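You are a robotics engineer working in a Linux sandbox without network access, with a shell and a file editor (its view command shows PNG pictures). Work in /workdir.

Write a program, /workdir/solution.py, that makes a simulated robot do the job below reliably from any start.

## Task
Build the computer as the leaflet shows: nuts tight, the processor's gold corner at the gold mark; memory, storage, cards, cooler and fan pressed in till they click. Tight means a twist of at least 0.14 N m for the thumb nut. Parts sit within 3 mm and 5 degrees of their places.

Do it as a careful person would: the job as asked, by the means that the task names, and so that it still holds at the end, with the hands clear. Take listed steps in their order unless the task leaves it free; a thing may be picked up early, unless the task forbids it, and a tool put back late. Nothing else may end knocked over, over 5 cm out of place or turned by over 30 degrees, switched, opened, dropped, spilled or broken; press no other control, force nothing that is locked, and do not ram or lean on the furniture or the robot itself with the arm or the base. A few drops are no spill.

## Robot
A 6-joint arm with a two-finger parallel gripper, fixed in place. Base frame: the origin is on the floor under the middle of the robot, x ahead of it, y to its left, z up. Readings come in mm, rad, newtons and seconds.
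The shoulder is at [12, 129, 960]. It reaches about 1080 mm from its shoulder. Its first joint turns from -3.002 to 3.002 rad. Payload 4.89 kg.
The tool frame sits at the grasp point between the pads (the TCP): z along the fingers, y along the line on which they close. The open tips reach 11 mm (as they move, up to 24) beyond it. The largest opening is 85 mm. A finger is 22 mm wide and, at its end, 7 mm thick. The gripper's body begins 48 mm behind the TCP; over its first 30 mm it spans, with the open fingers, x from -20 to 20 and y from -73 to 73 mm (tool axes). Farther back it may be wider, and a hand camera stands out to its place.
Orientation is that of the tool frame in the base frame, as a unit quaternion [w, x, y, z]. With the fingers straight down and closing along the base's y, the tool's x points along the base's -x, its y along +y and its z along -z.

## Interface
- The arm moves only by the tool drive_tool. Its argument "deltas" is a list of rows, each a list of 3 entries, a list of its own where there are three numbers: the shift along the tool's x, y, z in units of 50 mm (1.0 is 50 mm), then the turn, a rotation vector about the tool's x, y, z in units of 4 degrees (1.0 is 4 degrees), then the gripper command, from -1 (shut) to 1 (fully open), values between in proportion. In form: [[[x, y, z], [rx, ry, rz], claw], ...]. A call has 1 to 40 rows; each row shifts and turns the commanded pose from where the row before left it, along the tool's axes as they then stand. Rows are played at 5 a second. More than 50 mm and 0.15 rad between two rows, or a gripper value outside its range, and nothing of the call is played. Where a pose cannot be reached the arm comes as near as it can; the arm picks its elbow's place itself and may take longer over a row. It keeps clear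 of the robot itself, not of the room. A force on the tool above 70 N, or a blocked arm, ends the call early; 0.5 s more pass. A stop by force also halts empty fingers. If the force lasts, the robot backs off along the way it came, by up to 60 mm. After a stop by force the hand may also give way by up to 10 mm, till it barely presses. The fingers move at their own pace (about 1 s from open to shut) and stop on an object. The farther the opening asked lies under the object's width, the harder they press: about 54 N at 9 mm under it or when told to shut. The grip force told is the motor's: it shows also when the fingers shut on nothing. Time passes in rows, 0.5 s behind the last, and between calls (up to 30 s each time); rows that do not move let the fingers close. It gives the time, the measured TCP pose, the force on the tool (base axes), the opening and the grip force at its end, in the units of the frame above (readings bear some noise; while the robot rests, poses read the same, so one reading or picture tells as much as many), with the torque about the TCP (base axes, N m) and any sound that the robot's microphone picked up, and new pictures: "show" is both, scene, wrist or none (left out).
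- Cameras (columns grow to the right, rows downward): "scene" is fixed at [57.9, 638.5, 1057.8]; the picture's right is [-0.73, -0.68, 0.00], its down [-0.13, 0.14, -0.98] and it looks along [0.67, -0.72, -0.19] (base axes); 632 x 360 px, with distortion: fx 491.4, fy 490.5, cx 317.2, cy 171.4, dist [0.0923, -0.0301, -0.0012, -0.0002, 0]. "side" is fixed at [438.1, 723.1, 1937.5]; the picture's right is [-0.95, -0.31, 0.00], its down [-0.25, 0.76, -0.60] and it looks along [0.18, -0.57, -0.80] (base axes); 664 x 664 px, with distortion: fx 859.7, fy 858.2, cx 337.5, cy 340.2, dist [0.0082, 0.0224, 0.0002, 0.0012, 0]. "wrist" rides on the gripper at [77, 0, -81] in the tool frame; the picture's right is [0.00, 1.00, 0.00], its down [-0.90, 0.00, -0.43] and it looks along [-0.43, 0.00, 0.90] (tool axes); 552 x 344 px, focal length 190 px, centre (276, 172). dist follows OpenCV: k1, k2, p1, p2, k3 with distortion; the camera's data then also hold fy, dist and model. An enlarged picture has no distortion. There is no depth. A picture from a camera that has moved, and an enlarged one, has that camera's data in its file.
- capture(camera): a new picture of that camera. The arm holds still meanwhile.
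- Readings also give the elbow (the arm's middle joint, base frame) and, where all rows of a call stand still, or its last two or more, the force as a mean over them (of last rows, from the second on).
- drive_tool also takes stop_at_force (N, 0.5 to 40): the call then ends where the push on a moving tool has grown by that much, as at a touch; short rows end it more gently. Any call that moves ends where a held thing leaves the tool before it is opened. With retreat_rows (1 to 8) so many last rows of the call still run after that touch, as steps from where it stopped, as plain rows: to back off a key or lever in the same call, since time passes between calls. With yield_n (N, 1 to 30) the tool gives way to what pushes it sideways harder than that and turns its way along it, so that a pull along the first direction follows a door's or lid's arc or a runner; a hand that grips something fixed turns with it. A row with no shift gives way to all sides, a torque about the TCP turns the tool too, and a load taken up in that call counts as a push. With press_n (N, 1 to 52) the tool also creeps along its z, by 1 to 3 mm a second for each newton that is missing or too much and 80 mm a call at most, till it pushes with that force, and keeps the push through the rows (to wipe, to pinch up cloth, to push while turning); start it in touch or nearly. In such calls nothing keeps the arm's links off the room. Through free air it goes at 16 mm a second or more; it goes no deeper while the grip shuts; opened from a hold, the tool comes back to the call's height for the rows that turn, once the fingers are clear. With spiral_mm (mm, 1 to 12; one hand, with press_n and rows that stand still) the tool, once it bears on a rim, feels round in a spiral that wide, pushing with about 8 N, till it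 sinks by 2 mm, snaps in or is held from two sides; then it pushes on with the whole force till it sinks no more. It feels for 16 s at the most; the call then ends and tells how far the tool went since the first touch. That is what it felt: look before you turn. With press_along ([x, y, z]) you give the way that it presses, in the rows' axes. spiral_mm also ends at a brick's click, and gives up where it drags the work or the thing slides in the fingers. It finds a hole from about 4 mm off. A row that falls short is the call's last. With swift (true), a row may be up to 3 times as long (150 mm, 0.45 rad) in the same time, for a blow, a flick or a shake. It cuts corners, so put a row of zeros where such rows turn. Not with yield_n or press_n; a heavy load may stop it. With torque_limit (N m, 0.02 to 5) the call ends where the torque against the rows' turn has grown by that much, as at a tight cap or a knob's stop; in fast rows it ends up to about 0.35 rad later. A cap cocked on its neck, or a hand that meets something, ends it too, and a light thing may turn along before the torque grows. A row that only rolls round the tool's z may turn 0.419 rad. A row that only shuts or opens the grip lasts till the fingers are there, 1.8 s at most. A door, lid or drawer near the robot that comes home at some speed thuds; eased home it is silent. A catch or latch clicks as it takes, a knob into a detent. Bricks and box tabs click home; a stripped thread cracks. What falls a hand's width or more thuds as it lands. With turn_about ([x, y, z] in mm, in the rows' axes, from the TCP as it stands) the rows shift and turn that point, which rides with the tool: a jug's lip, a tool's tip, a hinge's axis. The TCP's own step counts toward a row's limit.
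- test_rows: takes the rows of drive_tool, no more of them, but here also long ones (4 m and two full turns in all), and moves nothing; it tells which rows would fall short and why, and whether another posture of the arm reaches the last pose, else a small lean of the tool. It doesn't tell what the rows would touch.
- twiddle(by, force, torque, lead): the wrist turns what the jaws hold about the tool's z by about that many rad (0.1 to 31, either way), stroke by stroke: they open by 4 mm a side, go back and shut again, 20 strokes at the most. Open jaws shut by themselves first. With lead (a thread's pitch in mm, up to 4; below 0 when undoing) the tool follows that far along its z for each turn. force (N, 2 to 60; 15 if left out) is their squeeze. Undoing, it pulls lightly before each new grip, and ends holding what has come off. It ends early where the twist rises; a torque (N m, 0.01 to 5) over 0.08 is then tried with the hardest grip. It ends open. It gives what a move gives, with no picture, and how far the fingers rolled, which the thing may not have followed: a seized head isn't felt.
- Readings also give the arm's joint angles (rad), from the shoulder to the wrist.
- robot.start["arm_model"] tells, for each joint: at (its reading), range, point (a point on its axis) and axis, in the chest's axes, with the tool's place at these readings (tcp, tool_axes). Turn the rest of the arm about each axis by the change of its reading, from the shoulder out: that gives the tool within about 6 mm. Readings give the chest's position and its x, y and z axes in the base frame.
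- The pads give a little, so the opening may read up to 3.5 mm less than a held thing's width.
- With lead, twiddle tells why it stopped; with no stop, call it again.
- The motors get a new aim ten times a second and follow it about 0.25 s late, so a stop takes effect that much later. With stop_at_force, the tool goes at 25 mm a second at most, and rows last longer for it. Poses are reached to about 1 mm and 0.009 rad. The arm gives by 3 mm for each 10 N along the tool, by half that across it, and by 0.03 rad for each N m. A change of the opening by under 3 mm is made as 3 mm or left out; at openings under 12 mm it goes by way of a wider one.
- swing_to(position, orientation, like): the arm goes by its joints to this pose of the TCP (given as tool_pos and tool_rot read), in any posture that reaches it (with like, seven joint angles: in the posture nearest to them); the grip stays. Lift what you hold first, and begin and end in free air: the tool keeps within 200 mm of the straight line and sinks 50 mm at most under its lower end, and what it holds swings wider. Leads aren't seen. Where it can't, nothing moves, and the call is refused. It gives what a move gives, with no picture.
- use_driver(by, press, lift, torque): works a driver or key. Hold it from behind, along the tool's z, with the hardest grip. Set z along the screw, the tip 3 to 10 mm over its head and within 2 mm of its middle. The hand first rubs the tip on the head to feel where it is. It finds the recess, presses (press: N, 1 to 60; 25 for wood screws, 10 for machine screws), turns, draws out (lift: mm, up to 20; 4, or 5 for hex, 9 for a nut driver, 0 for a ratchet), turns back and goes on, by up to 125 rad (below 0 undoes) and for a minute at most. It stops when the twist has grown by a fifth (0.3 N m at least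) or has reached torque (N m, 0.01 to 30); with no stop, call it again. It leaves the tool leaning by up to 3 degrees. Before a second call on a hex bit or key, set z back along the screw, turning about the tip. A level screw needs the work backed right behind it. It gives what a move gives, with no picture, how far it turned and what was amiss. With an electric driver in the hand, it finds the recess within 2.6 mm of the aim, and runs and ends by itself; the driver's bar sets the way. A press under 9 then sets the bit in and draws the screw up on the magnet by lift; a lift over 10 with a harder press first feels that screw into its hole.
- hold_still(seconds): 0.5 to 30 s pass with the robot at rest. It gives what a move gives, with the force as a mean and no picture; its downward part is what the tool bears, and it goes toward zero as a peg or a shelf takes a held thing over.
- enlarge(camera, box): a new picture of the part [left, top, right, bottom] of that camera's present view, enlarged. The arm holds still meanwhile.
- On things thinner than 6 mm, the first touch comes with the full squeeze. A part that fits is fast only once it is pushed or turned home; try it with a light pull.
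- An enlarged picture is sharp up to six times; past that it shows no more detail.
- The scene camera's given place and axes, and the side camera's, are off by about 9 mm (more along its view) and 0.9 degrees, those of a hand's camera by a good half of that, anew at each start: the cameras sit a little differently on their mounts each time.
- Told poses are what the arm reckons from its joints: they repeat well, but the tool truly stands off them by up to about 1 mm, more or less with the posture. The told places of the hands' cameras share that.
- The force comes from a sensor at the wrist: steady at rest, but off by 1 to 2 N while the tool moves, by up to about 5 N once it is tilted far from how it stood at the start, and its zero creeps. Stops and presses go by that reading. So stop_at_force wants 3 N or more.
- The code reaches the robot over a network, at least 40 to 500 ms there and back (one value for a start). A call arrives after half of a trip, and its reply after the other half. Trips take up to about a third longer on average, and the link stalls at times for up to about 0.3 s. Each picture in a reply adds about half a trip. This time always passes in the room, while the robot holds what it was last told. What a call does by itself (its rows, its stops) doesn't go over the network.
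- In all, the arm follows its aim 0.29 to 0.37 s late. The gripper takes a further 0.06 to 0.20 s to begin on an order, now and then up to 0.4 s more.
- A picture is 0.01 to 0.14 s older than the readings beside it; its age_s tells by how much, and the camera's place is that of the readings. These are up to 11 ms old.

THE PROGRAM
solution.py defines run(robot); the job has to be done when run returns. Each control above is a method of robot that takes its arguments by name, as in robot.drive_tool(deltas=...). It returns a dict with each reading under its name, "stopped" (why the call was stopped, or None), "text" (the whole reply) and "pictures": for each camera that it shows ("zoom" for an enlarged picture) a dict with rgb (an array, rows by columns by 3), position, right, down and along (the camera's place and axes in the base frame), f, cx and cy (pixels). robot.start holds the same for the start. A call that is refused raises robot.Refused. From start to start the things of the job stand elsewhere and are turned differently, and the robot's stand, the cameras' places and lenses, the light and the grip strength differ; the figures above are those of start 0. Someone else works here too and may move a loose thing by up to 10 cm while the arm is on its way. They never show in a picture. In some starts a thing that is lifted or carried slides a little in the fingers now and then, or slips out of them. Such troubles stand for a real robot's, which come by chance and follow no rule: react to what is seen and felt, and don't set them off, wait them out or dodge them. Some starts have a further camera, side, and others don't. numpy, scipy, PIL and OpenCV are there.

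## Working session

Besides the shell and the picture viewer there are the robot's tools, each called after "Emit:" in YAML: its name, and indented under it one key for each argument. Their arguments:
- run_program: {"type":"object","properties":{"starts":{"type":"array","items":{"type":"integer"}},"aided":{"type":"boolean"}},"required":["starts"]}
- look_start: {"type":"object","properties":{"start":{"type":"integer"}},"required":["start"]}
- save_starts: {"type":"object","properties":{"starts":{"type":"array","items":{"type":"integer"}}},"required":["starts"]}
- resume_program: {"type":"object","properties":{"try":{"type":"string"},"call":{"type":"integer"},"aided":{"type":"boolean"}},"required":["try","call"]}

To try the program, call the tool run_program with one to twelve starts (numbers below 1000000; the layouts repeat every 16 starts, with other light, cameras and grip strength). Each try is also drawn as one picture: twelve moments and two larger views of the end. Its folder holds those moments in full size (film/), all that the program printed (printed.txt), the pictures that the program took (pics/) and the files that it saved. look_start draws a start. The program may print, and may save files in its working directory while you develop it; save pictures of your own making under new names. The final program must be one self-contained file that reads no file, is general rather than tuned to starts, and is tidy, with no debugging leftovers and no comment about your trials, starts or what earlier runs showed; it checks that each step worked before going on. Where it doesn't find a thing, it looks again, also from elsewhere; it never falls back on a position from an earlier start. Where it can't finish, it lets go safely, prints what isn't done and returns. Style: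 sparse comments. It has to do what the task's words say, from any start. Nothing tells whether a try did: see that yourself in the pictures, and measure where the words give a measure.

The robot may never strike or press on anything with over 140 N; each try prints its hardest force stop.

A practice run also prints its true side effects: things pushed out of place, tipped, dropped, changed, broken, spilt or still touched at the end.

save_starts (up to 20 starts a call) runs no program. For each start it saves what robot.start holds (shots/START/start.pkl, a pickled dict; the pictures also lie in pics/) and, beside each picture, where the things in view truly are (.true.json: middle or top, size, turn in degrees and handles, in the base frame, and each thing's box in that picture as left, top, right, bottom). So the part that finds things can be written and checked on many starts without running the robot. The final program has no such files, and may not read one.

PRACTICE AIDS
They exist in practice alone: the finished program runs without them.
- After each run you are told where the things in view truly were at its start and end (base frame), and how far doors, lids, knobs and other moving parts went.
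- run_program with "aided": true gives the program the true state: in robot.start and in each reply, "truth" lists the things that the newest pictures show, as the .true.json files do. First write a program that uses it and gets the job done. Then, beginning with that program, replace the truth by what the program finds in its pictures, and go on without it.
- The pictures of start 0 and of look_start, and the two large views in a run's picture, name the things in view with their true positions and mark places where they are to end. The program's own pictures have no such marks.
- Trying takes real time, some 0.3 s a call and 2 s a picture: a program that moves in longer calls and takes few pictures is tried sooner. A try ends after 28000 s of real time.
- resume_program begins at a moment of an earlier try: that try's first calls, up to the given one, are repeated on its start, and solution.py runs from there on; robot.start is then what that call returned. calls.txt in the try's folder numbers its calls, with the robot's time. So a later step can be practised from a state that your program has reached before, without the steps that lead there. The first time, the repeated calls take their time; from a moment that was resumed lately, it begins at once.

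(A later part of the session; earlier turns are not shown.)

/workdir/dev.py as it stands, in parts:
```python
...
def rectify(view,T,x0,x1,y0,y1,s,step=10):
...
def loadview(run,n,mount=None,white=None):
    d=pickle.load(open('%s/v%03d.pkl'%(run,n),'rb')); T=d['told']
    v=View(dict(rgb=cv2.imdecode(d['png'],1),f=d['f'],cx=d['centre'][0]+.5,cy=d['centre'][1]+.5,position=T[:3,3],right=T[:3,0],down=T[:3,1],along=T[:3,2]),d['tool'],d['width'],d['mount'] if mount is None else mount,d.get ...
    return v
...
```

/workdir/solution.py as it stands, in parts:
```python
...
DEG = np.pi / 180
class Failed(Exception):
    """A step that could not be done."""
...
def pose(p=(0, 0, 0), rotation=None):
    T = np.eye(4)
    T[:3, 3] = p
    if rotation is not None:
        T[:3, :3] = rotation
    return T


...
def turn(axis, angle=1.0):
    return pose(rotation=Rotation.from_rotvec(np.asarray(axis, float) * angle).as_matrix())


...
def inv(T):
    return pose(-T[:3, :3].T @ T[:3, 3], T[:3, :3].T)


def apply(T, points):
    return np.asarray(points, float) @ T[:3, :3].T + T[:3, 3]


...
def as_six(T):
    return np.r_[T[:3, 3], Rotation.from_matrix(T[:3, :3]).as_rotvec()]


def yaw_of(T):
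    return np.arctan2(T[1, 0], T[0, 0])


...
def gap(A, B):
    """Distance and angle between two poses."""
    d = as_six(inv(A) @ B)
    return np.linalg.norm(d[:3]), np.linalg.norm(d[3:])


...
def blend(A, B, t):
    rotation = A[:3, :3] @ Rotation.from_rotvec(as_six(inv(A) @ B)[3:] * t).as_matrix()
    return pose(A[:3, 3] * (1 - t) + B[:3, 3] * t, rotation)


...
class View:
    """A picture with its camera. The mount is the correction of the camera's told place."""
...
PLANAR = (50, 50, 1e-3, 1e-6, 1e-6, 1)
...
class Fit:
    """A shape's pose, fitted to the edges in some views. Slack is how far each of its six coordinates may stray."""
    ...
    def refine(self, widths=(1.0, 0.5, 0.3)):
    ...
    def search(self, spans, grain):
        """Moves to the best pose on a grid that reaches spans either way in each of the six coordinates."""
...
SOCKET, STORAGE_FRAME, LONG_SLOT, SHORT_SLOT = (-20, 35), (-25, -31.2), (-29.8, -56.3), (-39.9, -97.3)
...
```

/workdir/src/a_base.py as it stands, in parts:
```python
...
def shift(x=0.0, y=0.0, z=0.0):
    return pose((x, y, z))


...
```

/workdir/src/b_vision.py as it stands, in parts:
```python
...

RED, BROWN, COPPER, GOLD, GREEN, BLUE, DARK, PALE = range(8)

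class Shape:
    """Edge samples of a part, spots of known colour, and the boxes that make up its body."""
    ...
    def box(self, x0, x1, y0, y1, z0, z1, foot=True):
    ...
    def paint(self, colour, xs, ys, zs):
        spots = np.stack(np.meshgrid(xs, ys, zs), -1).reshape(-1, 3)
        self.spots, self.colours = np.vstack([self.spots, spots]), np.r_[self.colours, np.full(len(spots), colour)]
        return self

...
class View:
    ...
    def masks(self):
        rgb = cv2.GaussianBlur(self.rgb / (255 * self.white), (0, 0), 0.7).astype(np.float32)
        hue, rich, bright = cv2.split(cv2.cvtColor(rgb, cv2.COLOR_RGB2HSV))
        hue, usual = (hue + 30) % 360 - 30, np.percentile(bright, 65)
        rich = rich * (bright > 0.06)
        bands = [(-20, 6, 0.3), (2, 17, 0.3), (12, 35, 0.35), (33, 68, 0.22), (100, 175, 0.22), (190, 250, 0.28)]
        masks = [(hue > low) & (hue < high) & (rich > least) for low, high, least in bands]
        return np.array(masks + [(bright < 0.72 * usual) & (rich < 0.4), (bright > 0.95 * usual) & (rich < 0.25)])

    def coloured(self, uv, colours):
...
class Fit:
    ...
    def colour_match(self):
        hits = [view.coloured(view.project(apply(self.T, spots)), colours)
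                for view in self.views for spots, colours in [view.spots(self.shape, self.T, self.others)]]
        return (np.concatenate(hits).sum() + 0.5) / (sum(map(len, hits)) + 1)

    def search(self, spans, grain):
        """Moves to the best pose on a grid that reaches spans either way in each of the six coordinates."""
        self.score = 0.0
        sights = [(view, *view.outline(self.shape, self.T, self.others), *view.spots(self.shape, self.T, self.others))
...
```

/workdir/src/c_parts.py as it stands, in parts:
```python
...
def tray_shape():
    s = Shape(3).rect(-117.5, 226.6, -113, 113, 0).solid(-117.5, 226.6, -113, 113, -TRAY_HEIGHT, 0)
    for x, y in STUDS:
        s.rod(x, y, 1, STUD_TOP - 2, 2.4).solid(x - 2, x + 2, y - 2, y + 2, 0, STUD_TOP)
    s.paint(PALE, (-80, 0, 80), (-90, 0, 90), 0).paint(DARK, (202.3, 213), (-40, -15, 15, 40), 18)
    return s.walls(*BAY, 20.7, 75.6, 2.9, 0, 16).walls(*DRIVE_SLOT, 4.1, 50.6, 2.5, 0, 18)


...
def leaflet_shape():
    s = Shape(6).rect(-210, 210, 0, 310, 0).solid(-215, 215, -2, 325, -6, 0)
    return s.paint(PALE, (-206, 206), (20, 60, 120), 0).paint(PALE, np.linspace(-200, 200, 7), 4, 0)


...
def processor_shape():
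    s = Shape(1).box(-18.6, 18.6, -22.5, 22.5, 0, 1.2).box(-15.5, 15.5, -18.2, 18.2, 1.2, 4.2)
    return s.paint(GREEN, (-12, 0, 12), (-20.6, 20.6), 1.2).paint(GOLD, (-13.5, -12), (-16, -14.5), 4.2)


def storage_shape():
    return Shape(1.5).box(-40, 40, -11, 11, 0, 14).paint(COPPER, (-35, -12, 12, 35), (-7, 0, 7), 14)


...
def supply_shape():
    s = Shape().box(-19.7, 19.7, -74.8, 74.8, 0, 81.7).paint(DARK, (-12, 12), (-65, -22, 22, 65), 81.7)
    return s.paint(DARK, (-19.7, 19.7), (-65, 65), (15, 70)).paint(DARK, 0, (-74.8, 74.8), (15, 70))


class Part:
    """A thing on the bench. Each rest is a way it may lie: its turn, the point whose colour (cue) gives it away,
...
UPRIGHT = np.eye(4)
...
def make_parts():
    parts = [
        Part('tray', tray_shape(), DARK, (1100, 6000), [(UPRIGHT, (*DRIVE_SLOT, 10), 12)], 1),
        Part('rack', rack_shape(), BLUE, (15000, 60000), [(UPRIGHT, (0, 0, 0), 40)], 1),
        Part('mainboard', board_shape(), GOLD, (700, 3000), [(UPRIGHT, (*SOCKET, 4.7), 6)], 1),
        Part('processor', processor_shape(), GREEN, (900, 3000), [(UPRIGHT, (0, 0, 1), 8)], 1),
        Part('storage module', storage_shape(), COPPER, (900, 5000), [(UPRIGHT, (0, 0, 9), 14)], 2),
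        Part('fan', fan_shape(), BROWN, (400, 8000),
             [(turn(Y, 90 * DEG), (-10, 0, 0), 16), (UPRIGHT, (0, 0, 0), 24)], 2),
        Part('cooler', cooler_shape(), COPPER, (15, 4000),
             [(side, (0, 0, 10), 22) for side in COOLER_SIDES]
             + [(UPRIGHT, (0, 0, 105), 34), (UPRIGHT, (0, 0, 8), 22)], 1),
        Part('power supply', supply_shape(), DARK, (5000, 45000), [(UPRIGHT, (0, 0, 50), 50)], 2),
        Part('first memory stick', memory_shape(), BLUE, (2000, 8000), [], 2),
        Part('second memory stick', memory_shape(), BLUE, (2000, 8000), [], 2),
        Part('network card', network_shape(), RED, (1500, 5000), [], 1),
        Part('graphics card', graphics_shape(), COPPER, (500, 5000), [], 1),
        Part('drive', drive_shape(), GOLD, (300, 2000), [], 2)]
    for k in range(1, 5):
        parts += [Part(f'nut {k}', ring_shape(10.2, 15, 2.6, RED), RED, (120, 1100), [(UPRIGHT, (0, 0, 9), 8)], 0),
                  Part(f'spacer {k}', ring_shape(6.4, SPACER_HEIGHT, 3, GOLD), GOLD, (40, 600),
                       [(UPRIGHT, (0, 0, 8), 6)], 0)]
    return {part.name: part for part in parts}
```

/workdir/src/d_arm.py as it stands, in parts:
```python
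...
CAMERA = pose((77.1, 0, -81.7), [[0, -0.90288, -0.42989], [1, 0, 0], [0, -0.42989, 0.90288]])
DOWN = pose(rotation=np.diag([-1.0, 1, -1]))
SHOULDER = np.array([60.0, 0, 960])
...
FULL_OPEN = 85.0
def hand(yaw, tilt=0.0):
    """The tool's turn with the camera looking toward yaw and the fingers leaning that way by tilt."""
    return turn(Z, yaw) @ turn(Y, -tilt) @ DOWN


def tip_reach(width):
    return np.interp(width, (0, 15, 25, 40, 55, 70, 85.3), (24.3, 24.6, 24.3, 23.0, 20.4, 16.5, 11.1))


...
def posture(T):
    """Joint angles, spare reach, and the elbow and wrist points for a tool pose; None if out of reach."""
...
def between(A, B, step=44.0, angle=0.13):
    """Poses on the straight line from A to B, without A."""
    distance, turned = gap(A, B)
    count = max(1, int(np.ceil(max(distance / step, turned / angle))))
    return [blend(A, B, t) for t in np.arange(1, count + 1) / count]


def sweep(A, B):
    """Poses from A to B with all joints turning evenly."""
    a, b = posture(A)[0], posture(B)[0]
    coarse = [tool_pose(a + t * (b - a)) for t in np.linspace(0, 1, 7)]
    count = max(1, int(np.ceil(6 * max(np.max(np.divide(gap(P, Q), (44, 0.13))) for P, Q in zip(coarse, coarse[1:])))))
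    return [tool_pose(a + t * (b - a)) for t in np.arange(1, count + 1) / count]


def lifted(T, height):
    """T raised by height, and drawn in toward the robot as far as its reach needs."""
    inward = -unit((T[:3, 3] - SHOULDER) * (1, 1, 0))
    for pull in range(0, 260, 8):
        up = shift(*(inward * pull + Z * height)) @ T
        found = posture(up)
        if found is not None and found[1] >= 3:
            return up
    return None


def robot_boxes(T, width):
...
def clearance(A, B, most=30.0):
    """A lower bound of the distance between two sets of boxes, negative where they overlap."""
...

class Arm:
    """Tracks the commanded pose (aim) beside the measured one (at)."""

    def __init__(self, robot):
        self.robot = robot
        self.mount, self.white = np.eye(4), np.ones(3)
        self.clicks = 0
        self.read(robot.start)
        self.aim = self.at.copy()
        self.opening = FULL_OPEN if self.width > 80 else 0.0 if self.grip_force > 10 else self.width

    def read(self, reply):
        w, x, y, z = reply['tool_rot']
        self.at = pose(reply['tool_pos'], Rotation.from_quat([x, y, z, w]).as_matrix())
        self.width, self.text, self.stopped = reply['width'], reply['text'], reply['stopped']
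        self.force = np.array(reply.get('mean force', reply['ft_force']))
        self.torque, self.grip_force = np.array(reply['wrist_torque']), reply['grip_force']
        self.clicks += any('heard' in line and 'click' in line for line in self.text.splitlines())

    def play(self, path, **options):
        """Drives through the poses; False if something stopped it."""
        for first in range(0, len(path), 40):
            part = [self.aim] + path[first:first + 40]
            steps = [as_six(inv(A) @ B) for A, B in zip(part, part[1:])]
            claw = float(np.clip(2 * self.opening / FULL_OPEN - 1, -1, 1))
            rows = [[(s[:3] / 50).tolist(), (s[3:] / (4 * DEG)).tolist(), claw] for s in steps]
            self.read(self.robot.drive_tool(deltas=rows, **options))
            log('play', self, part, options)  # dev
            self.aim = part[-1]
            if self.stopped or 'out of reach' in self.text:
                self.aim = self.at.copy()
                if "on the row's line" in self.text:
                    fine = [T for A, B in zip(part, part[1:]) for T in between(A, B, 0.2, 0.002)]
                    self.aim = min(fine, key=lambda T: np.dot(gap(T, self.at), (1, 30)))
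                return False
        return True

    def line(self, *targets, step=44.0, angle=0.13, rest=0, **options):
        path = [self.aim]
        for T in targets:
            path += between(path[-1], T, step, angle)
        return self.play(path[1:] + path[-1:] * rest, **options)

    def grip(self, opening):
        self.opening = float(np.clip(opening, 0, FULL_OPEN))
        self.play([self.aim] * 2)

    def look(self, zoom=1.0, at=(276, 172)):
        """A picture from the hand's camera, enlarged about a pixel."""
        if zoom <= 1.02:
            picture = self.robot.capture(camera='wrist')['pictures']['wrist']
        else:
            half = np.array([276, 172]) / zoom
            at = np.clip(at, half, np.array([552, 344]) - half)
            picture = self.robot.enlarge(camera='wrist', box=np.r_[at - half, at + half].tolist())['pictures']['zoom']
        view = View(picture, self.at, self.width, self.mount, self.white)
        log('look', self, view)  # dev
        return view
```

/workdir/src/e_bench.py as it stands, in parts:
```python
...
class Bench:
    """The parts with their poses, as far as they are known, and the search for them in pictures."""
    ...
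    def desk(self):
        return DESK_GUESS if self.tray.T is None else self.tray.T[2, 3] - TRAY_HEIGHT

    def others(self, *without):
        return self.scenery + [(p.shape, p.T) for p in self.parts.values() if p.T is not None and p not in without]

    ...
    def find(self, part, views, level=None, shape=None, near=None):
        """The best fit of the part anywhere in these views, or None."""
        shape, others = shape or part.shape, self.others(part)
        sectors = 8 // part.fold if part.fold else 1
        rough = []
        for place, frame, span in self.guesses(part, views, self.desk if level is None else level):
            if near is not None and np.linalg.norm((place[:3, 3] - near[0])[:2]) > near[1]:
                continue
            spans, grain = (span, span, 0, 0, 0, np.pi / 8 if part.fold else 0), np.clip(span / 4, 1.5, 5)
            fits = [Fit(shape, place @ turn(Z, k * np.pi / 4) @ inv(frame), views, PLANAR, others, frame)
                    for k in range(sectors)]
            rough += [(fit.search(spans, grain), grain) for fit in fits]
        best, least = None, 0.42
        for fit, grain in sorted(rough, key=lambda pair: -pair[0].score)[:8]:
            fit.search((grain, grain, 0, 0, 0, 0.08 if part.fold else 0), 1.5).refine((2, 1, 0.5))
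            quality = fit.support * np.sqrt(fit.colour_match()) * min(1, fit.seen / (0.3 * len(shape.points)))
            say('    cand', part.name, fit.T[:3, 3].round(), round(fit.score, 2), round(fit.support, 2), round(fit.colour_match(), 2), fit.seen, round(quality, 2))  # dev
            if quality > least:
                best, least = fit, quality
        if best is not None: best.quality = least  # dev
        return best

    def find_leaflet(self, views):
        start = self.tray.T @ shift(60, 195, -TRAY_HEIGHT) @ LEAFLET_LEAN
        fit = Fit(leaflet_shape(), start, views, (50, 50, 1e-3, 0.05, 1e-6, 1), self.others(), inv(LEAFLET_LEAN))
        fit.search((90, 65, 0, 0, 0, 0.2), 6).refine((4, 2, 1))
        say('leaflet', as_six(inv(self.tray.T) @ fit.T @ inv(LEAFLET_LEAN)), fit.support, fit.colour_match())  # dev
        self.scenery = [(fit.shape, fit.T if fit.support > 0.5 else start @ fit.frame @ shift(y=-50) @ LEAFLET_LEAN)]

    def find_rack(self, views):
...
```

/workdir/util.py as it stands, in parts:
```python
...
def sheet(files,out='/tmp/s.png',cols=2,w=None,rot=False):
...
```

View /tmp/s.png

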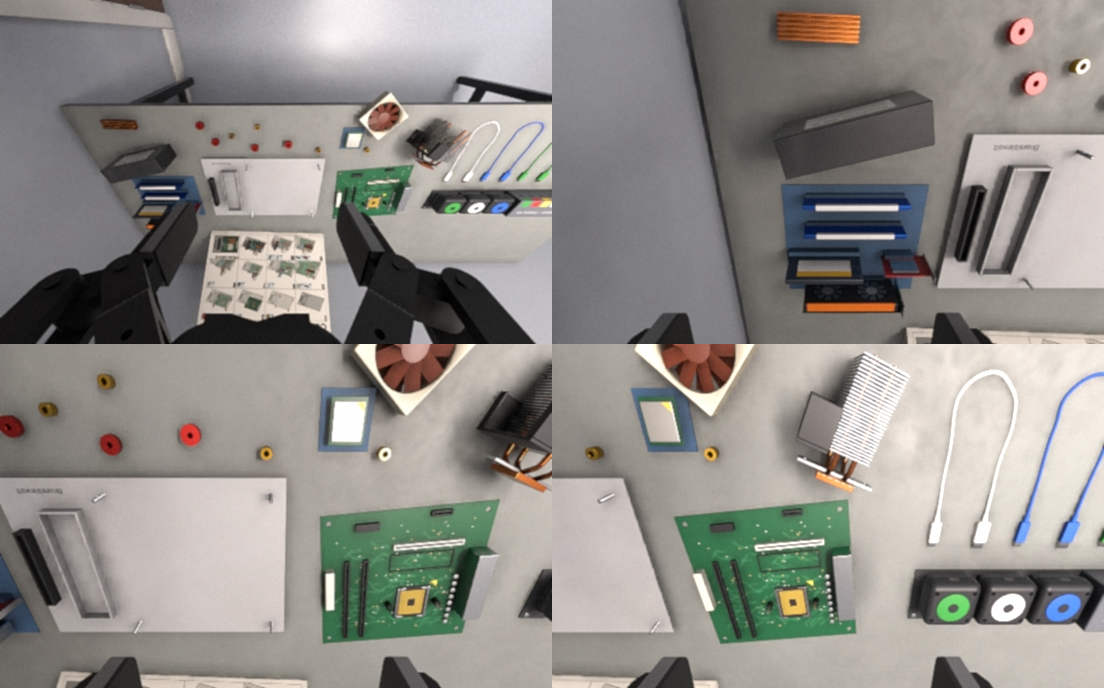

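```bash
cd /workdir; python3 - <<'E'
import re
p='src/b_vision.py'; s=open(p).read()
s=s.replace("RED, BROWN, COPPER, GOLD, GREEN, BLUE, DARK, PALE = range(8)","RED, BROWN, COPPER, GOLD, GREEN, BLUE, BLACK, DARK, PALE = range(9)")
s=s.replace("""        return np.array(masks + [(bright < 0.72 * usual) & (rich < 0.4), (bright > 0.95 * usual) & (rich < 0.25)])
""","""        masks += [(bright < share * usual) & (rich < 0.4) for share in (0.45, 0.72)]
        return np.array(masks + [(bright > 0.95 * usual) & (rich < 0.25)])
""")
s=s.replace("""        return (np.concatenate(hits).sum() + 0.5) / (sum(map(len, hits)) + 1)
""","""        return (np.concatenate(hits).sum() + 0.5) / (sum(map(len, hits)) + 1)

    def quality(self):
        return self.support * np.sqrt(self.colour_match()) * min(1, self.seen / (0.3 * len(self.shape.points)))
""")
open(p,'w').write(s)

p='src/c_parts.py'; s=open(p).read()
s=s.replace("Part('tray', tray_shape(), DARK,","Part('tray', tray_shape(), BLACK,")
s=s.replace("Part('power supply', supply_shape(), DARK, (5000, 45000)","Part('power supply', supply_shape(), BLACK, (3000, 45000)")
s=s.replace("Part('processor', processor_shape(), GREEN, (900, 3000), [(UPRIGHT, (0, 0, 1), 8)], 1),","Part('pad', pad_shape(), BLUE, (2000, 8000), [(UPRIGHT, (0, 0, -3), 10)], 2),\n        Part('processor', processor_shape(), GREEN, (900, 3000), [(UPRIGHT, (0, 0, 1), 8)], 1),")
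s=s.replace("def storage_shape():","""def pad_shape():
    s = Shape(1.5).box(-27, 27, -31, 31, -12, 0)
    return s.paint(BLUE, (-24, 24), (-28, 0, 28), 0)


def storage_shape():""")
open(p,'w').write(s)
E
python3 - <<'E'
from dev import *
mount,tr=pickle.load(open('cal/s0.pkl','rb'))
v=loadview('runs/007_start0',7,mount)
ims=[rectify(v,tr@shift(-181,-170,2),-50,50,-50,50,5)]
import glob
print(glob.glob('runs/004_start10/*.pkl'))
sheet(ims,cols=1,w=500)
E
```

```text
['runs/004_start10/trayA.pkl', 'runs/004_start10/trayC.pkl', 'runs/004_start10/boardB.pkl', 'runs/004_start10/fanA.pkl', 'runs/004_start10/boardC.pkl', 'runs/004_start10/rackB.pkl', 'runs/004_start10/coolA.pkl', 'runs/004_start10/boardA.pkl', 'runs/004_start10/fanB.pkl', 'runs/004_start10/trayB.pkl', 'runs/004_start10/rackC.pkl', 'runs/004_start10/coolB.pkl', 'runs/004_start10/coolC.pkl', 'runs/004_start10/rackD.pkl', 'runs/004_start10/rackA.pkl']
```

```bash
cd /workdir; python3 - <<'E'
p='src/e_bench.py'; s=open(p).read()
s=s.replace("""            quality = fit.support * np.sqrt(fit.colour_match()) * min(1, fit.seen / (0.3 * len(shape.points)))
""","""            quality = fit.quality()
""").replace("""        if best is not None: best.quality = least  # dev
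""","").replace("best, least = None, 0.42","best, least = None, 0.45")
open(p,'w').write(s)

p='src/d_arm.py'; s=open(p).read()
a=s.index("class Arm:")
s=s[:a]+'''class Arm:
    """Tracks the commanded pose (aim) beside the measured one (at)."""

    def __init__(self, robot):
        self.robot = robot
        self.mount, self.white = np.eye(4), np.ones(3)
        self.clicks, self.settled = 0, 1
        self.read(robot.start)
        self.aim = self.at.copy()
        self.opening = FULL_OPEN if self.width > 80 else 0.0 if self.grip_force > 10 else self.width

    def read(self, reply):
        w, x, y, z = reply['tool_rot']
        self.at = pose(reply['tool_pos'], Rotation.from_quat([x, y, z, w]).as_matrix())
        self.width, self.text, self.stopped = reply['width'], reply['text'], reply['stopped']
        self.force = np.array(reply.get('mean force', reply['ft_force']))
        self.torque, self.grip_force = np.array(reply['wrist_torque']), reply['grip_force']
        self.clicks += any('heard' in line and 'click' in line for line in self.text.splitlines())

    def play(self, path, **options):
        """Drives through the poses; False if something stopped it."""
        for first in range(0, len(path), 40):
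            part = [self.aim] + path[first:first + 40]
            steps = [as_six(inv(A) @ B) for A, B in zip(part, part[1:])]
            claw = float(np.clip(2 * self.opening / FULL_OPEN - 1, -1, 1))
            rows = [[(s[:3] / 50).tolist(), (s[3:] / (4 * DEG)).tolist(), claw] for s in steps]
            self.read(self.robot.drive_tool(deltas=rows, **options))
            log('play', self, part, options)  # dev
            self.aim = part[-1]
            if self.stopped or 'out of reach' in self.text or 'press_n' in options:
                self.aim, self.settled = self.at.copy(), 0
                if "on the row's line" in self.text:
                    fine = [T for A, B in zip(part, part[1:]) for T in between(A, B, 0.2, 0.002)]
                    self.aim = min(fine, key=lambda T: np.dot(gap(T, self.at), (1, 30)))
                return False
        return True

    def line(self, *targets, step=44.0, angle=0.13, rest=0, **options):
        path = [self.aim]
        for T in targets:
            path += between(path[-1], T, step, angle)
        return self.play(path[1:] + path[-1:] * rest, **options)

    def glide(self, path):
        """A move through free air that ends at rest. Where it ends tells what the arm truly aims at."""
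        if not self.play(path + path[-1:]):
            raise Failed('the arm was stopped on its way')
        self.settled = min(self.settled + 1, 4)
        self.aim = blend(self.aim, self.at, 1 / self.settled)

    def move(self, *targets, step=44.0):
        path = [self.aim]
        for T in targets:
            path += between(path[-1], T, step)
        self.glide(path[1:])

    def press(self, force, rows=5, **options):
        """Pushes straight down with that force."""
        self.play([self.aim] * rows, press_n=force, press_along=(-self.aim[2, :3]).tolist(), **options)

    def grip(self, opening):
        self.opening = float(np.clip(opening, 0, FULL_OPEN))
        self.play([self.aim] * 2)

    def look(self, zoom=1.0, at=(276, 172)):
        """A picture from the hand's camera, enlarged about a pixel."""
        if zoom <= 1.02:
            picture = self.robot.capture(camera='wrist')['pictures']['wrist']
        else:
            half = PICTURE / 2 / zoom
            at = np.clip(at, half, PICTURE - half)
            picture = self.robot.enlarge(camera='wrist', box=np.r_[at - half, at + half].tolist())['pictures']['zoom']
        view = View(picture, self.at, self.width, self.mount, self.white)
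        log('look', self, view)  # dev
        return view

    def look_at(self, points, margin=8.0):
        """A picture enlarged to hold these points with a margin around them."""
        local = apply(inv(self.at @ CAMERA @ self.mount), points)
        depth = np.maximum(local[:, 2:], 20)
        uv, border = FOCAL * local[:, :2] / depth + PICTURE / 2, FOCAL * margin / depth
        low, high = np.maximum((uv - border).min(0), 0), np.minimum((uv + border).max(0), PICTURE)
        return self.look(min(5, *(PICTURE / np.maximum(high - low, 1))), (low + high) / 2)
'''
s=s.replace("DOWN = pose(","PICTURE, FOCAL = np.array([552.0, 344.0]), 190.0\nDOWN = pose(")
open(p,'w').write(s)
E
cat > src/f_grips.py <<'E'


# ---------------------------------------------------------------- where to take hold

PAD_DEPTH = 10.0
TILTS = (0, 8, -8, 15, -15, 22, -22, 30, -30)
STEEP = TILTS + (38, -38, 45, -45, 52, -52, 60, -60, 68, -68)


class Grip:
    """The tool's pose in a part's frame, with the fingers' ends around a point."""

    def __init__(self, point, width, gape, yaw, tilt, skew=0, cost=0.0):
        self.width, self.opening = width, min(FULL_OPEN, width + gape)
        self.T = shift(*point) @ hand(yaw * DEG, tilt * DEG) @ turn(X, skew * DEG) @ shift(z=PAD_DEPTH - tip_reach(width))
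        self.cost = cost + abs(tilt) / 15 + abs(skew) / 1.2
        self.label = (point, yaw, tilt, skew)  # dev


def grips(points, width, gape, yaws=(0,), tilts=TILTS, skews=(0,)):
    """Grips at these points, the first being the best."""
    return [Grip(point, width, gape, yaw, tilt, skew, np.linalg.norm(np.subtract(point, points[0])) / 20)
            for point in points for yaw in yaws for tilt in tilts for skew in skews]


@functools.lru_cache(None)
def grips_of(kind):
    skews = (0, 2, -2, 4, -4, 6, -6)
    if kind in ('spacer', 'nut'):
        return grips([(0, 0, 13)], 12.8 if kind == 'spacer' else 20.4, 12)
    if kind == 'mainboard':
        return grips([(-97.2, y, 15) for y in (4, -12, 20)], 23.8, 9, (90, -90), skews=skews)
    if kind == 'processor':
        return grips([(0, 0, PAD_DEPTH + 0.3)], 45, 7, (0, 180), TILTS[:3])
    if kind == 'storage module':
        return grips([(0, 0, 15)], 22, 10, (0,))
    if kind == 'memory stick':
        return grips([(x, 0, 29) for x in (0, 15, -15)], 6.2, 9, (0,), STEEP, skews)
    if kind == 'graphics card':
        return grips([(x, -7.3, 59) for x in (5, -10, 20, -25, -36)], 16.3, 10, (0, 180), STEEP, skews)
    if kind == 'network card':
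        return grips([(x, -1.5, 44) for x in (-2, -9, 5)], 4.6, 10, (0, 180), STEEP, skews)
    if kind == 'drive':
        return grips([(x, 0, 58) for x in (0, 15, -15, 30, -30)], 7, 10, (0,), STEEP, skews)
    if kind == 'power supply':
        return grips([(0, y, 66) for y in (0, 12, -12)], 39.4, 12, (90,), STEEP)
    if kind == 'cooler':
        return grips([(0, y, 90) for y in (0, 12, -12, 24, -24)], 40, 12, (90, -90), STEEP)
    return grips([(0, 0, 22)], 79.5, 6, (0,), STEEP) + [Grip((1, 0, 22), 79.5, 6, yaw, t) for yaw in (0, 180) for t in STEEP]
E
cat > src/g_hands.py <<'E'


# ---------------------------------------------------------------- moving, looking, taking

class Handler:
    """Moves the hand about the bench, and takes and carries parts."""

    def __init__(self, robot):
        self.arm, self.bench = Arm(robot), Bench()
        self.held, self.hold, self.grasp = None, None, None

    def body(self, T):
        boxes = robot_boxes(T, self.arm.opening if self.held is None else self.grasp.width)
        return boxes if self.held is None else np.concatenate([boxes, self.held.shape.boxes(T @ self.hold)])

    def lowest(self, T):
        boxes = self.body(T)
        return (boxes[:, 0, 2] - np.abs(boxes[:, 1:4, 2] * boxes[:, 4]).sum(1)).min()

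    def route(self, goal):
        """Up, across above all loose things, and down to the goal."""
        start, obstacles = self.arm.aim, self.bench.obstacles(self.held)
        best, most = None, -np.inf
        for height, pull in ((125, 0), (165, 0), (165, 70), (220, 40), (220, 140), (300, 220)):
            tops = [lifted(T, max(0, self.bench.desk + height - self.lowest(T))) for T in (start, goal)]
            ends = [None if T is None else lifted(T, 0, pull) for T in tops]
            if any(T is None for T in ends):
                continue
            cruise = sweep(*ends)
            path = polyline(start, tops[0], ends[0]) + cruise + polyline(ends[1], tops[1], goal)
            if all(posture(T) is not None for T in path):
                room = [clearance(self.body(T), obstacles) for T in [start] + path]
                allowed = [min(20, room[0] + gap(T, start)[0] / 12, room[-1] + gap(T, goal)[0] / 12) - 3 for T in path]
                worst = min(np.subtract(room[1:], allowed).min(), min(map(self.lowest, cruise)) - self.bench.desk - 105)
                if worst > most:
                    best, most = path, worst
                if worst >= 0:
                    break
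        say('route', height, pull, round(most, 1))  # dev
        if most < -8:
            raise Failed('found no free way')
        return best

    def travel(self, goal):
        self.arm.glide(self.route(goal))

    def find_tray(self):
        bench, arm = self.bench, self.arm
        for bearing in np.radians((-10, -45, 25, -80, 60)):
            self.travel(turn(Z, bearing) @ shift(480, 0, 1150) @ hand(0, 25 * DEG))
            overview = arm.look()
            fit = bench.find(bench.tray, [arm.look(2, (u, 135)) for u in (150, 276, 402)])
            if fit is not None and fit.quality() > 0.5:
                bench.tray.T = fit.T
                return overview
        raise Failed('found no tray')

    def calibrate(self):
        """Views of the tray from several sides give the camera's true place on the hand."""
        bench, arm = self.bench, self.arm
        ahead, views = yaw_of(bench.tray.T) + 90 * DEG, []
        for spin, lean in ((-80, 20), (0, 0), (80, 20), (160, 20)):
            rotation = turn(Z, ahead) @ turn(Y, -lean * DEG) @ hand(spin * DEG)
            self.travel(lifted(shift(*apply(bench.tray.T, (50, -10, 0))) @ rotation @ shift(z=-190), 0))
            views.append(arm.look(1.3))
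        return views

    def scan(self):
        """Pictures of the whole desk."""
        tray, views = self.bench.tray.T, []
        stations = [lifted(shift(*apply(tray, (x, -150, 320))) @ hand(yaw_of(tray) + 90 * DEG, 3 * DEG), 0)
                    for x in (-350, -100, 150, 400)]
        if gap(self.arm.aim, stations[-1])[0] < gap(self.arm.aim, stations[0])[0]:
            stations.reverse()
        for station in stations:
            self.travel(station)
            views += [self.arm.look(2.1, (276, v)) for v in (82, 180)]
        return views

    def survey(self):
        bench, arm = self.bench, self.arm
        overview = self.find_tray()
        bench.find_leaflet([overview])
        close, views = self.calibrate(), self.scan()
        white = np.median([view.rgb[::4, ::4] for view in views], axis=(0, 1, 2))
        arm.white[:] = white / white.mean()
        fit = calibrate(Fit(bench.tray.shape, bench.tray.T, close + views, (20, 20, 5, 0.002, 0.002, 0.05)), arm.mount)
        say('tray', as_six(fit.T), 'support', fit.support, 'mount', as_six(arm.mount))  # dev
        if fit.support < 0.6:
            raise Failed('could not measure the tray')
        bench.tray.T = fit.T
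        bench.find_leaflet([overview] + views)
        bench.find_rack(views)
        bench.find_loose(views)
E
python3 - <<'E'
p='/workdir/src/d_arm.py'; s=open(p).read()
s=s.replace('''def sweep(A, B):''','''def polyline(*poses, step=44.0, angle=0.13):
    return [T for A, B in zip(poses, poses[1:]) if not np.allclose(A, B) for T in between(A, B, step, angle)]


def sweep(A, B):''')
s=s.replace('''def lifted(T, height):
    """T raised by height, and drawn in toward the robot as far as its reach needs."""''','''def lifted(T, height, least=0):
    """T raised by height, and drawn in toward the robot by least, or as far as its reach needs."""''').replace("for pull in range(0, 260, 8):","for pull in range(least, 300, 4):")
s=s.replace('''        path = [self.aim]
        for T in targets:
            path += between(path[-1], T, step, angle)
        return self.play(path[1:] + path[-1:] * rest, **options)''','''        return self.play(polyline(self.aim, *targets, step=step, angle=angle) + [targets[-1]] * rest, **options)''')
s=s.replace('''        path = [self.aim]
        for T in targets:
            path += between(path[-1], T, step)
        self.glide(path[1:])''','''        self.glide(polyline(self.aim, *targets, step=step) or [self.aim])''')
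open(p,'w').write(s)
p='/workdir/src/e_bench.py'; s=open(p).read()
s=s.rstrip()+'''

    def find_loose(self, views):
        """Looks for all that lies on the desk and has no known place."""
        pad = self.parts['pad']
        for part in self.parts.values():
            if part.T is None and part.rests and part is not self.rack:
                fit = self.find(part, views)
                if part.name == 'processor' and pad.T is not None:
                    fit = self.find_on_pad(views) or fit
                if fit is not None:
                    part.T = fit.T
                say('found', part.name, None if fit is None else (as_six(fit.T), round(fit.quality(), 2)))  # dev

    def find_on_pad(self, views):
        processor, pad = self.parts['processor'], self.parts['pad']
        fits = [Fit(processor.shape, pad.T @ turn(Z, k * np.pi / 2), views, PLANAR, self.others(processor))
                .search((8, 8, 0, 0, 0, 0.3), 1.5).refine() for k in range(4)]
        best = max(fits, key=Fit.quality)
        return best if best.quality() > 0.45 else None
'''
open(p,'w').write(s)
E
cat > src/z_dev.py <<'E'


import pickle, time, base64, zlib
_L=open('log.txt','w'); _N=[0]; _T0=time.time(); _CALLS=[0]
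np.set_printoptions(precision=2,suppress=True,linewidth=200)
def say(*a):
    print(*a,file=_L); _L.flush()
def log(kind,*a):
    if kind=='play':
        arm,part,opt=a; e=arm.at[:3,3]-part[-1][:3,3]; r=part[-1][:3,:3]@as_six(inv(part[-1])@arm.at)[3:]
        extra=[l for l in arm.text.split('\n') if l.split(':')[0] not in('time','tool_pos','tool_rot','ft_force','mean force','wrist_torque','width','grip_force','joint angles','elbow','chest position','chest axes','stops so far',"joints allow a turn about the tool's z of")]
        opt={k:v for k,v in opt.items() if k!='press_along'}
        say('  #%d %s n%d at %s e %s %s F %s M %s w %.1f g %.0f %s %s'%(_CALLS[0],arm.text.split('\n')[0][6:],len(part)-1,arm.at[:3,3].round(1),e.round(1),(r*1000).round().astype(int),arm.force.round(1),arm.torque,arm.width,arm.grip_force,opt or '',' | '.join(extra).replace("the force on the tool changed by as much as was asked; the commanded pose now lies on the row's line, as far along as the tool got",'touch')))
    elif kind=='look':
        arm,v=a; v.n=_CALLS[0]
        ok,buf=cv2.imencode('.png',v.rgb)
        pickle.dump(dict(png=buf,f=v.f,centre=v.centre,told=v.told,tool=v.tool,width=v.width,mount=v.mount.copy(),white=v.white.copy()),open('v%03d.pkl'%v.n,'wb'))
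        say('  view',v.n,'f %.0f'%v.f)
    else: say(kind,*a)
class Counting:
    def __init__(self,robot): self._r=robot
    def __getattr__(self,k):
        v=getattr(self._r,k)
        if k in('start','Refused'): return v
        def call(**kw):
            _CALLS[0]+=1
            return v(**kw)
        return call
def checkpoint(b,name):
    a=b.arm
    d=dict(calls=_CALLS[0],arm={k:getattr(a,k) for k in('aim','mount','white','opening','settled')},parts={n:(p.T,p.fixed) for n,p in b.bench.parts.items()},leaflet=b.bench.scenery[0][1] if b.bench.scenery else None,
           held=b.held and b.held.name,hold=b.hold,grasp=b.grasp and b.grasp.__dict__)
    pickle.dump(d,open('cp%03d.pkl'%_CALLS[0],'wb')); say('== checkpoint',_CALLS[0],name,'cpu %.0f'%time.process_time())
def restore(b,blob):
    d=pickle.loads(zlib.decompress(base64.b64decode(blob))); _CALLS[0]=d['calls']
    for k,v in d['arm'].items(): setattr(b.arm,k,v)
    for n,(T,f) in d['parts'].items(): b.bench.parts[n].T,b.bench.parts[n].fixed=T,f
    if d['leaflet'] is not None: b.bench.scenery=[(leaflet_shape(),d['leaflet'])]
    if d['held']:
        b.held,b.hold=b.bench.parts[d['held']],d['hold']; b.grasp=Grip.__new__(Grip); b.grasp.__dict__.update(d['grasp'])
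E
cat > mk.sh <<'E'
#!/bin/bash
# mk.sh exp.py [checkpoint.pkl] : dev build = src + dev layer + experiment (overrides run); STATE holds the checkpoint
cat src/[a-z]_*.py > solution.py
if [ -n "$2" ]; then python3 -c "import zlib,base64;print('STATE=%r'%base64.b64encode(zlib.compress(open('$2','rb').read())))" >> solution.py; else echo "STATE=None" >> solution.py; fi
cat $1 >> solution.py; python3 -m py_compile solution.py
E
cat > exp/e3.py <<'E'
def run(robot):
    b=Handler(Counting(robot)); b.survey(); checkpoint(b,'survey')
    print([n for n,p in b.bench.parts.items() if p.T is None])
    P=b.bench.parts
    for name,spot in(('pad',(0,0,0)),('storage module',(0,0,10)),('mainboard',(*SOCKET,4))):
        p=P[name]
        if p.T is None: continue
        c=apply(p.T,spot)
        for yaw,t in((-40,0),(50,0),(0,-25)):
            T=lifted(shift(*c)@hand(yaw*DEG,t*DEG)@shift(z=-110),0); b.travel(T); b.arm.look_at(c[None],55)
E
./mk.sh exp/e3.py
```

```text
(no output)
```

Emit:
run_program:
  starts: [10,12,2]

```text
start 10: the program crashed; ended at 22 s after 12 calls; force stops 0; side effects: none; picture: runs/008_start10/film.png
truly, at the start (base frame, mm): mainboard middle [760.0, 324.0, 756.0], turned 101.0 degrees; spacer middle [482.0, 328.0, 747.0], turned 73.0 degrees; spacer middle [549.0, -58.0, 747.0], turned 31.0 degrees; spacer middle [510.0, -350.0, 747.0], turned 158.0 degrees; spacer middle [564.0, 45.0, 747.0], turned 25.0 degrees; processor middle [552.0, 175.0, 754.0], turned -90.0 degrees; power supply middle [606.0, -382.0, 781.0], turned -3.0 degrees; drive middle [775.0, -405.0, 778.0], turned 0.0 degrees; thumb nut middle [547.0, -180.0, 747.0], turned -179.0 degrees; thumb nut middle [505.0, -60.0, 747.0], turned -81.0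 degrees; thumb nut middle [556.0, -115.0, 747.0], turned -116.0 degrees; thumb nut middle [616.0, -262.0, 747.0], turned 152.0 degrees; storage module middle [518.0, -452.0, 747.0], turned 76.0 degrees; memory stick middle [689.0, -365.0, 761.0], turned 0.0 degrees; memory stick middle [729.0, -365.0, 761.0], turned 0.0 degrees; cooler middle [564.0, 369.0, 782.0], turned -166.0 degrees
truly, at the end (base frame, mm): mainboard middle [760.0, 324.0, 756.0], turned 101.0 degrees; spacer middle [482.0, 328.0, 747.0], turned 73.0 degrees; spacer middle [549.0, -58.0, 747.0], turned 31.0 degrees; spacer middle [510.0, -350.0, 747.0], turned 158.0 degrees; spacer middle [564.0, 45.0, 747.0], turned 25.0 degrees; processor middle [552.0, 175.0, 754.0], turned -90.0 degrees; power supply middle [606.0, -382.0, 781.0], turned -3.0 degrees; drive middle [775.0, -405.0, 778.0], turned 0.0 degrees; thumb nut middle [547.0, -180.0, 747.0], turned -179.0 degrees; thumb nut middle [505.0, -60.0, 747.0], turned -81.0 degrees; thumb nut middle [556.0, -115.0, 747.0], turned -116.0 degrees; thumb nut middle [616.0, -262.0, 747.0], turned 152.0 degrees; storage module middle [518.0, -452.0, 747.0], turned 76.0 degrees; memory stick middle [689.0, -365.0, 761.0], turned 0.0 degrees; memory stick middle [729.0, -365.0, 761.0], turned 0.0 degrees; cooler middle [564.0, 369.0, 782.0], turned -166.0 degrees
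Traceback (most recent call last):
  File "solution.py", line 1104, in run
    b=Handler(Counting(robot)); b.survey(); checkpoint(b,'survey')
                                ~~~~~~~~^^
  File "solution.py", line 1051, in survey
    close, views = self.calibrate(), self.scan()
                   ~~~~~~~~~~~~~~^^
  File "solution.py", line 1031, in calibrate
    self.travel(lifted(shift(*apply(bench.tray.T, (50, -10, 0))) @ rotation @ shift(z=-190), 0))
    ~~~~~~~~~~~^^^^^^^^^^^^^^^^^^^^^^^^^^^^^^^^^^^^^^^^^^^^^^^^^^^^^^^^^^^^^^^^^^^^^^^^^^^^^^^^^
  File "solution.py", line 1012, in travel
    self.arm.glide(self.route(goal))
    ~~~~~~~~~~~~~~^^^^^^^^^^^^^^^^^^
  File "solution.py", line 780, in glide
    raise Failed('the arm was stopped on its way')
<run_path>.Failed: the arm was stopped on its way

start 12: the program crashed; ended at 39 s after 17 calls; force stops 0; side effects: none; picture: runs/008_start12/film.png
truly, at the start (base frame, mm): mainboard middle [738.0, -246.0, 756.0], turned 50.0 degrees; spacer middle [461.0, -165.0, 747.0], turned -10.0 degrees; spacer middle [370.0, -332.0, 747.0], turned 128.0 degrees; spacer middle [299.0, -600.0, 747.0], turned 167.0 degrees; spacer middle [268.0, -383.0, 747.0], turned 68.0 degrees; processor middle [514.0, -196.0, 754.0], turned -135.0 degrees; power supply middle [115.0, -607.0, 781.0], turned -42.0 degrees; drive middle [262.0, -764.0, 778.0], turned -45.0 degrees; thumb nut middle [299.0, -416.0, 747.0], turned 16.0 degrees; thumb nut middle [237.0, -502.0, 747.0], turned 113.0 degrees; thumb nut middle [229.0, -452.0, 747.0], turned -138.0 degrees; thumb nut middle [219.0, -548.0, 747.0], turned 9.0 degrees; storage module middle [208.0, -821.0, 747.0], turned 139.0 degrees; memory stick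 middle [229.0, -674.0, 761.0], turned -45.0 degrees; memory stick middle [257.0, -702.0, 761.0], turned -45.0 degrees; cooler middle [662.0, -44.0, 782.0], turned 155.0 degrees
truly, at the end (base frame, mm): mainboard middle [738.0, -246.0, 756.0], turned 50.0 degrees; spacer middle [461.0, -165.0, 747.0], turned -10.0 degrees; spacer middle [370.0, -332.0, 747.0], turned 128.0 degrees; spacer middle [299.0, -600.0, 747.0], turned 167.0 degrees; spacer middle [268.0, -383.0, 747.0], turned 68.0 degrees; processor middle [514.0, -196.0, 754.0], turned -135.0 degrees; power supply middle [115.0, -607.0, 781.0], turned -42.0 degrees; drive middle [262.0, -764.0, 778.0], turned -45.0 degrees; thumb nut middle [299.0, -416.0, 747.0], turned 16.0 degrees; thumb nut middle [237.0, -502.0, 747.0], turned 113.0 degrees; thumb nut middle [229.0, -452.0, 747.0], turned -138.0 degrees; thumb nut middle [219.0, -548.0, 747.0], turned 9.0 degrees; storage module middle [208.0, -821.0, 747.0], turned 139.0 degrees; memory stick middle [229.0, -674.0, 761.0], turned -45.0 degrees; memory stick middle [257.0, -702.0, 761.0], turned -45.0 degrees; cooler middle [662.0, -44.0, 782.0], turned 155.0 degrees
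Traceback (most recent call last):
  File "solution.py", line 1104, in run
    b=Handler(Counting(robot)); b.survey(); checkpoint(b,'survey')
                                ~~~~~~~~^^
  File "solution.py", line 1051, in survey
    close, views = self.calibrate(), self.scan()
                   ~~~~~~~~~~~~~~^^
  File "solution.py", line 1031, in calibrate
    self.travel(lifted(shift(*apply(bench.tray.T, (50, -10, 0))) @ rotation @ shift(z=-190), 0))
    ~~~~~~~~~~~^^^^^^^^^^^^^^^^^^^^^^^^^^^^^^^^^^^^^^^^^^^^^^^^^^^^^^^^^^^^^^^^^^^^^^^^^^^^^^^^^
  File "solution.py", line 1012, in travel
    self.arm.glide(self.route(goal))
    ~~~~~~~~~~~~~~^^^^^^^^^^^^^^^^^^
  File "solution.py", line 780, in glide
    raise Failed('the arm was stopped on its way')
<run_path>.Failed: the arm was stopped on its way

start 2: the program ran to its end; ended at 98 s after 37 calls; force stops 0; side effects: none; picture: runs/008_start2/film.png
truly, at the start (base frame, mm): mainboard middle [887.0, 130.0, 756.0], turned -91.0 degrees; spacer middle [728.0, -35.0, 747.0], turned 127.0 degrees; spacer middle [654.0, -155.0, 747.0], turned 111.0 degrees; spacer middle [780.0, -430.0, 747.0], turned -91.0 degrees; spacer middle [725.0, -87.0, 747.0], turned -125.0 degrees; processor middle [702.0, 25.0, 754.0], turned -90.0 degrees; power supply middle [767.0, -541.0, 781.0], turned 22.0 degrees; drive middle [925.0, -555.0, 778.0], turned 0.0 degrees; thumb nut middle [730.0, -367.0, 747.0], turned -3.0 degrees; thumb nut middle [709.0, -171.0, 747.0], turned 168.0 degrees; thumb nut middle [704.0, -295.0, 747.0], turned 114.0 degrees; thumb nut middle [730.0, -430.0, 747.0], turned -87.0 degrees; storage module middle [670.0, -594.0, 747.0], turned -51.0 degrees; memory stick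 middle [839.0, -515.0, 761.0], turned 0.0 degrees; memory stick middle [879.0, -515.0, 761.0], turned 0.0 degrees; cooler middle [687.0, 196.0, 782.0], turned 99.0 degrees
truly, at the end (base frame, mm): mainboard middle [887.0, 130.0, 756.0], turned -91.0 degrees; spacer middle [728.0, -35.0, 747.0], turned 127.0 degrees; spacer middle [654.0, -155.0, 747.0], turned 111.0 degrees; spacer middle [780.0, -430.0, 747.0], turned -91.0 degrees; spacer middle [725.0, -87.0, 747.0], turned -125.0 degrees; processor middle [702.0, 25.0, 754.0], turned -90.0 degrees; power supply middle [767.0, -541.0, 781.0], turned 22.0 degrees; drive middle [925.0, -555.0, 778.0], turned 0.0 degrees; thumb nut middle [730.0, -367.0, 747.0], turned -3.0 degrees; thumb nut middle [709.0, -171.0, 747.0], turned 168.0 degrees; thumb nut middle [704.0, -295.0, 747.0], turned 114.0 degrees; thumb nut middle [730.0, -430.0, 747.0], turned -87.0 degrees; storage module middle [670.0, -594.0, 747.0], turned -51.0 degrees; memory stick middle [839.0, -515.0, 761.0], turned 0.0 degrees; memory stick middle [879.0, -515.0, 761.0], turned 0.0 degrees; cooler middle [687.0, 196.0, 782.0], turned 99.0 degrees
['pad', 'processor']
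```

```bash
cd /workdir; grep -v "view\|cand" runs/008_start10/log.txt | cut -c1-420; grep -v "view\|cand" runs/008_start12/log.txt | tail -4| cut -c1-420; grep -v "view\|cand" runs/008_start2/log.txt | cut -c1-200
```

```text
route 125 0 13.0
  #1 2.3 n8 at [ 472.7  -83.1 1150.3] e [-0.   0.3  0.3] [-2 -1 -2] F [-0.7 -0.4  0.7] M [ 0.1  -0.07 -0.04] w 85.3 g 0  
leaflet [160.09 180.35 -10.     0.     0.    -0.01] 0.900280363395369 0.75
route 125 0 13.0
  #6 11.8 n11 at [653.6 -55.1 928.7] e [-0.9  0.2  0.2] [-1  1  1] F [-0.4  0.3  0.7] M [ 0.   -0.03 -0.07] w 85.3 g 0  
route 125 0 13.0
  #8 15.2 n13 at [719.4 -55.1 939.2] e [-0.1  0.4 -0.8] [2 2 3] F [-0.5  0.   0.3] M [-0.01 -0.09 -0.01] w 85.3 g 0  
route 125 0 13.0
  #10 18.6 n13 at [654.7 -55.1 928.9] e [0.2 0.2 0.4] [ 2 -2 -2] F [-0.7  0.   0.8] M [ 0.04 -0.07 -0.07] w 85.3 g 0  
route 125 0 13.0
  #12 21.6 n12 at [655.2 -53.3 928.4] e [ 0.7  2.  -0.1] [ 20  -4 -70] F [ 0.2  0.1 -0.3] M [ 0.02  0.01 -0.06] w 85.3 g 0  out of reach, approached as far as the arm can: row 11 (row 11: joint 6 at its end (1 is at the shoulder); short by 2.0 mm and 0.07 rad)
route 125 0 13.0
  #15 30.0 n13 at [ 409.3 -422.9  928.3] e [-0.3  0.1 -0.2] [ 2 -1  3] F [ 1.3 -0.2 -0.4] M [ 0.01  0.18 -0.07] w 85.3 g 0  
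route 125 0 13.0
  #17 38.9 n39 at [ 408.1 -423.4  928.2] e [-1.5 -0.4 -0.3] [-13   7  48] F [ 0.9  0.2 -1.1] M [-0.08  0.09 -0.05] w 85.3 g 0  out of reach, approached as far as the arm can: row 38 (row 38: joint 6 at its end (1 is at the shoulder); short by 1.0 mm and 0.052 rad)
route 125 0 13.0
  #1 2.5 n9 at [ 472.7  -82.8 1149.7] e [-0.   0.6 -0.3] [-1  1  2] F [-0.3  0.3  0.6] M [-0.04 -0.01  0.02] w 85.1 g 0  
leaflet [142.97 189.72 -10.    -0.04   0.     0.15] 0.6753467368365227 0.8214285714285714
route 125 0 13.0
  #6 10.6 n12 at [ 785.4 -200.8  928.2] e [-0.  -0.3 -0.3] [-5 -1 -3] F [0.1 0.3 0.7] M [-0.04  0.03  0.02] w 85.1 g 0  
route 125 0 13.0
  #8 14.1 n13 at [ 850.6 -200.8  940.1] e [ 0.2 -0.5  0.1] [ 0 -2  1] F [-0.2  0.  -0.3] M [ 0.   -0.03  0.  ] w 85.1 g 0  
route 125 0 13.0
  #10 17.6 n13 at [ 785.5 -201.7  928. ] e [ 0.1 -1.2 -0.5] [ 1  4 -4] F [0.1 0.6 0.4] M [-0.07  0.02  0.  ] w 85.1 g 0  
route 125 0 13.0
  #12 26.2 n39 at [ 785.6 -201.   928.3] e [ 0.2 -0.5 -0.2] [ 5  2 -6] F [-0.3  0.3  0.2] M [-0.04 -0.04  0.03] w 85.1 g 0  
route 125 0 13.0
  #14 32.9 n29 at [ 711.4 -551.2 1069.9] e [-0.2 -0.4 -0.1] [-2 -4 -3] F [0.2 0.2 0.1] M [-0.02  0.04  0.01] w 85.1 g 0  
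route 125 0 13.0
  #17 35.6 n8 at [ 710.  -301.  1069.6] e [-0.7 -0.2 -0.4] [2 4 5] F [ 0.3  0.1 -0.1] M [0.   0.04 0.  ] w 85.1 g 0  
route 125 0 13.0
  #20 38.0 n7 at [ 709.8  -51.  1069.9] e [-0.1 -0.2 -0.1] [2 4 5] F [-0.2  0.1 -0.1] M [-0.01 -0.03  0.  ] w 85.1 g 0  
route 125 0 13.0
  #23 40.4 n7 at [ 709.9  198.8 1069.7] e [ 0.9 -0.4 -0.3] [ 2 -2 -7] F [-0.1  0.  -0.1] M [ 0.02 -0.03  0.02] w 85.1 g 0  
tray [ 871.41 -155.51  748.84   -0.     -0.     -1.57] support 0.9069875572051632 mount [ 3.69  3.49  0.48 -0.01 -0.01 -0.  ]
leaflet [ 60. 195. -10.   0.  -0.  -0.] 0.0 0.30952380952380953
found mainboard (array([886.01, 130.06, 738.84,   0.  ,   0.  ,  -1.58]), np.float64(0.83))
found pad None
found processor None
found storage module (array([ 668.26, -595.59,  738.84,   -0.  ,    0.  ,    2.26]), np.float64(0.59))
found fan (array([692.45,  95.35, 778.54,  -0.  ,   0.  ,   1.82]), np.float64(0.57))
found cooler (array([686.45, 186.72, 738.84,   0.  ,   0.  ,  -0.57]), np.float64(0.47))
found power supply (array([ 766.28, -541.31,  738.84,   -0.  ,    0.  ,    0.38]), np.float64(0.95))
found nut 1 (array([ 707.81, -170.63,  738.84,   -0.  ,   -0.  ,    0.29]), np.float64(0.77))
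found spacer 1 (array([727.56, -35.6 , 738.84,  -0.  ,  -0.  ,  -0.84]), np.float64(0.97))
found nut 2 (array([ 729.02, -366.83,  738.84,   -0.  ,   -0.  ,   -0.18]), np.float64(0.74))
found spacer 2 (array([724.74, -86.52, 738.84,   0.  ,  -0.  ,   0.26]), np.float64(0.95))
found nut 3 (array([ 703.6 , -295.22,  738.84,   -0.  ,   -0.  ,    0.14]), np.float64(0.71))
found spacer 3 (array([ 779.57, -429.85,  738.84,   -0.  ,   -0.  ,   -0.37]), np.float64(0.91))
found nut 4 (array([ 729.46, -430.52,  738.84,   -0.  ,    0.  ,    0.19]), np.float64(0.7))
found spacer 4 (array([ 653.15, -155.6 ,  738.84,    0.  ,   -0.  ,    0.26]), np.float64(0.79))
== checkpoint 25 survey cpu 51
route 125 0 7.4
  #26 76.2 n24 at [ 668.3 -596.2  858.8] e [ 0.  -0.6 -0. ] [-4  1 -2] F [0.1 0.1 0.3] M [-0.01  0.02  0.01] w 85.1 g 0  
route 125 0 1.6
  #28 80.3 n16 at [ 668.4 -595.9  859.1] e [ 0.1 -0.3  0.3] [ 2 -4  1] F [0.1 0.3 0.2] M [-0.06  0.    0.02] w 85.1 g 0  
route 125 0 1.6
  #30 83.4 n11 at [ 671.  -554.9  849. ] e [0.6 0.3 0.5] [-1 -1  4] F [-0.3 -0.7 -0.2] M [ 0.09 -0.03 -0.05] w 85.1 g 0  
route 125 0 7.5
  #32 89.3 n21 at [921.2 148.4 852.6] e [-0.  -1.3 -0.2] [-3 -3  4] F [ 0.2 -0.1  0.3] M [0.02 0.03 0.01] w 85.1 g 0  
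route 125 0 13.0
  #34 94.3 n16 at [920.9 149.1 853. ] e [-0.3 -0.6  0.2] [ 4 -3 -2] F [ 0.1 -0.4  0.2] M [0.06 0.01 0.01] w 85.1 g 0  
route 125 0 9.8
  #36 97.5 n11 at [849.3 130.  843.1] e [-0.  -0.1  0.6] [-4  3  1] F [ 0.3 -0.2  0.1] M [ 0.05  0.06 -0.04] w 85.1 g 0  
```

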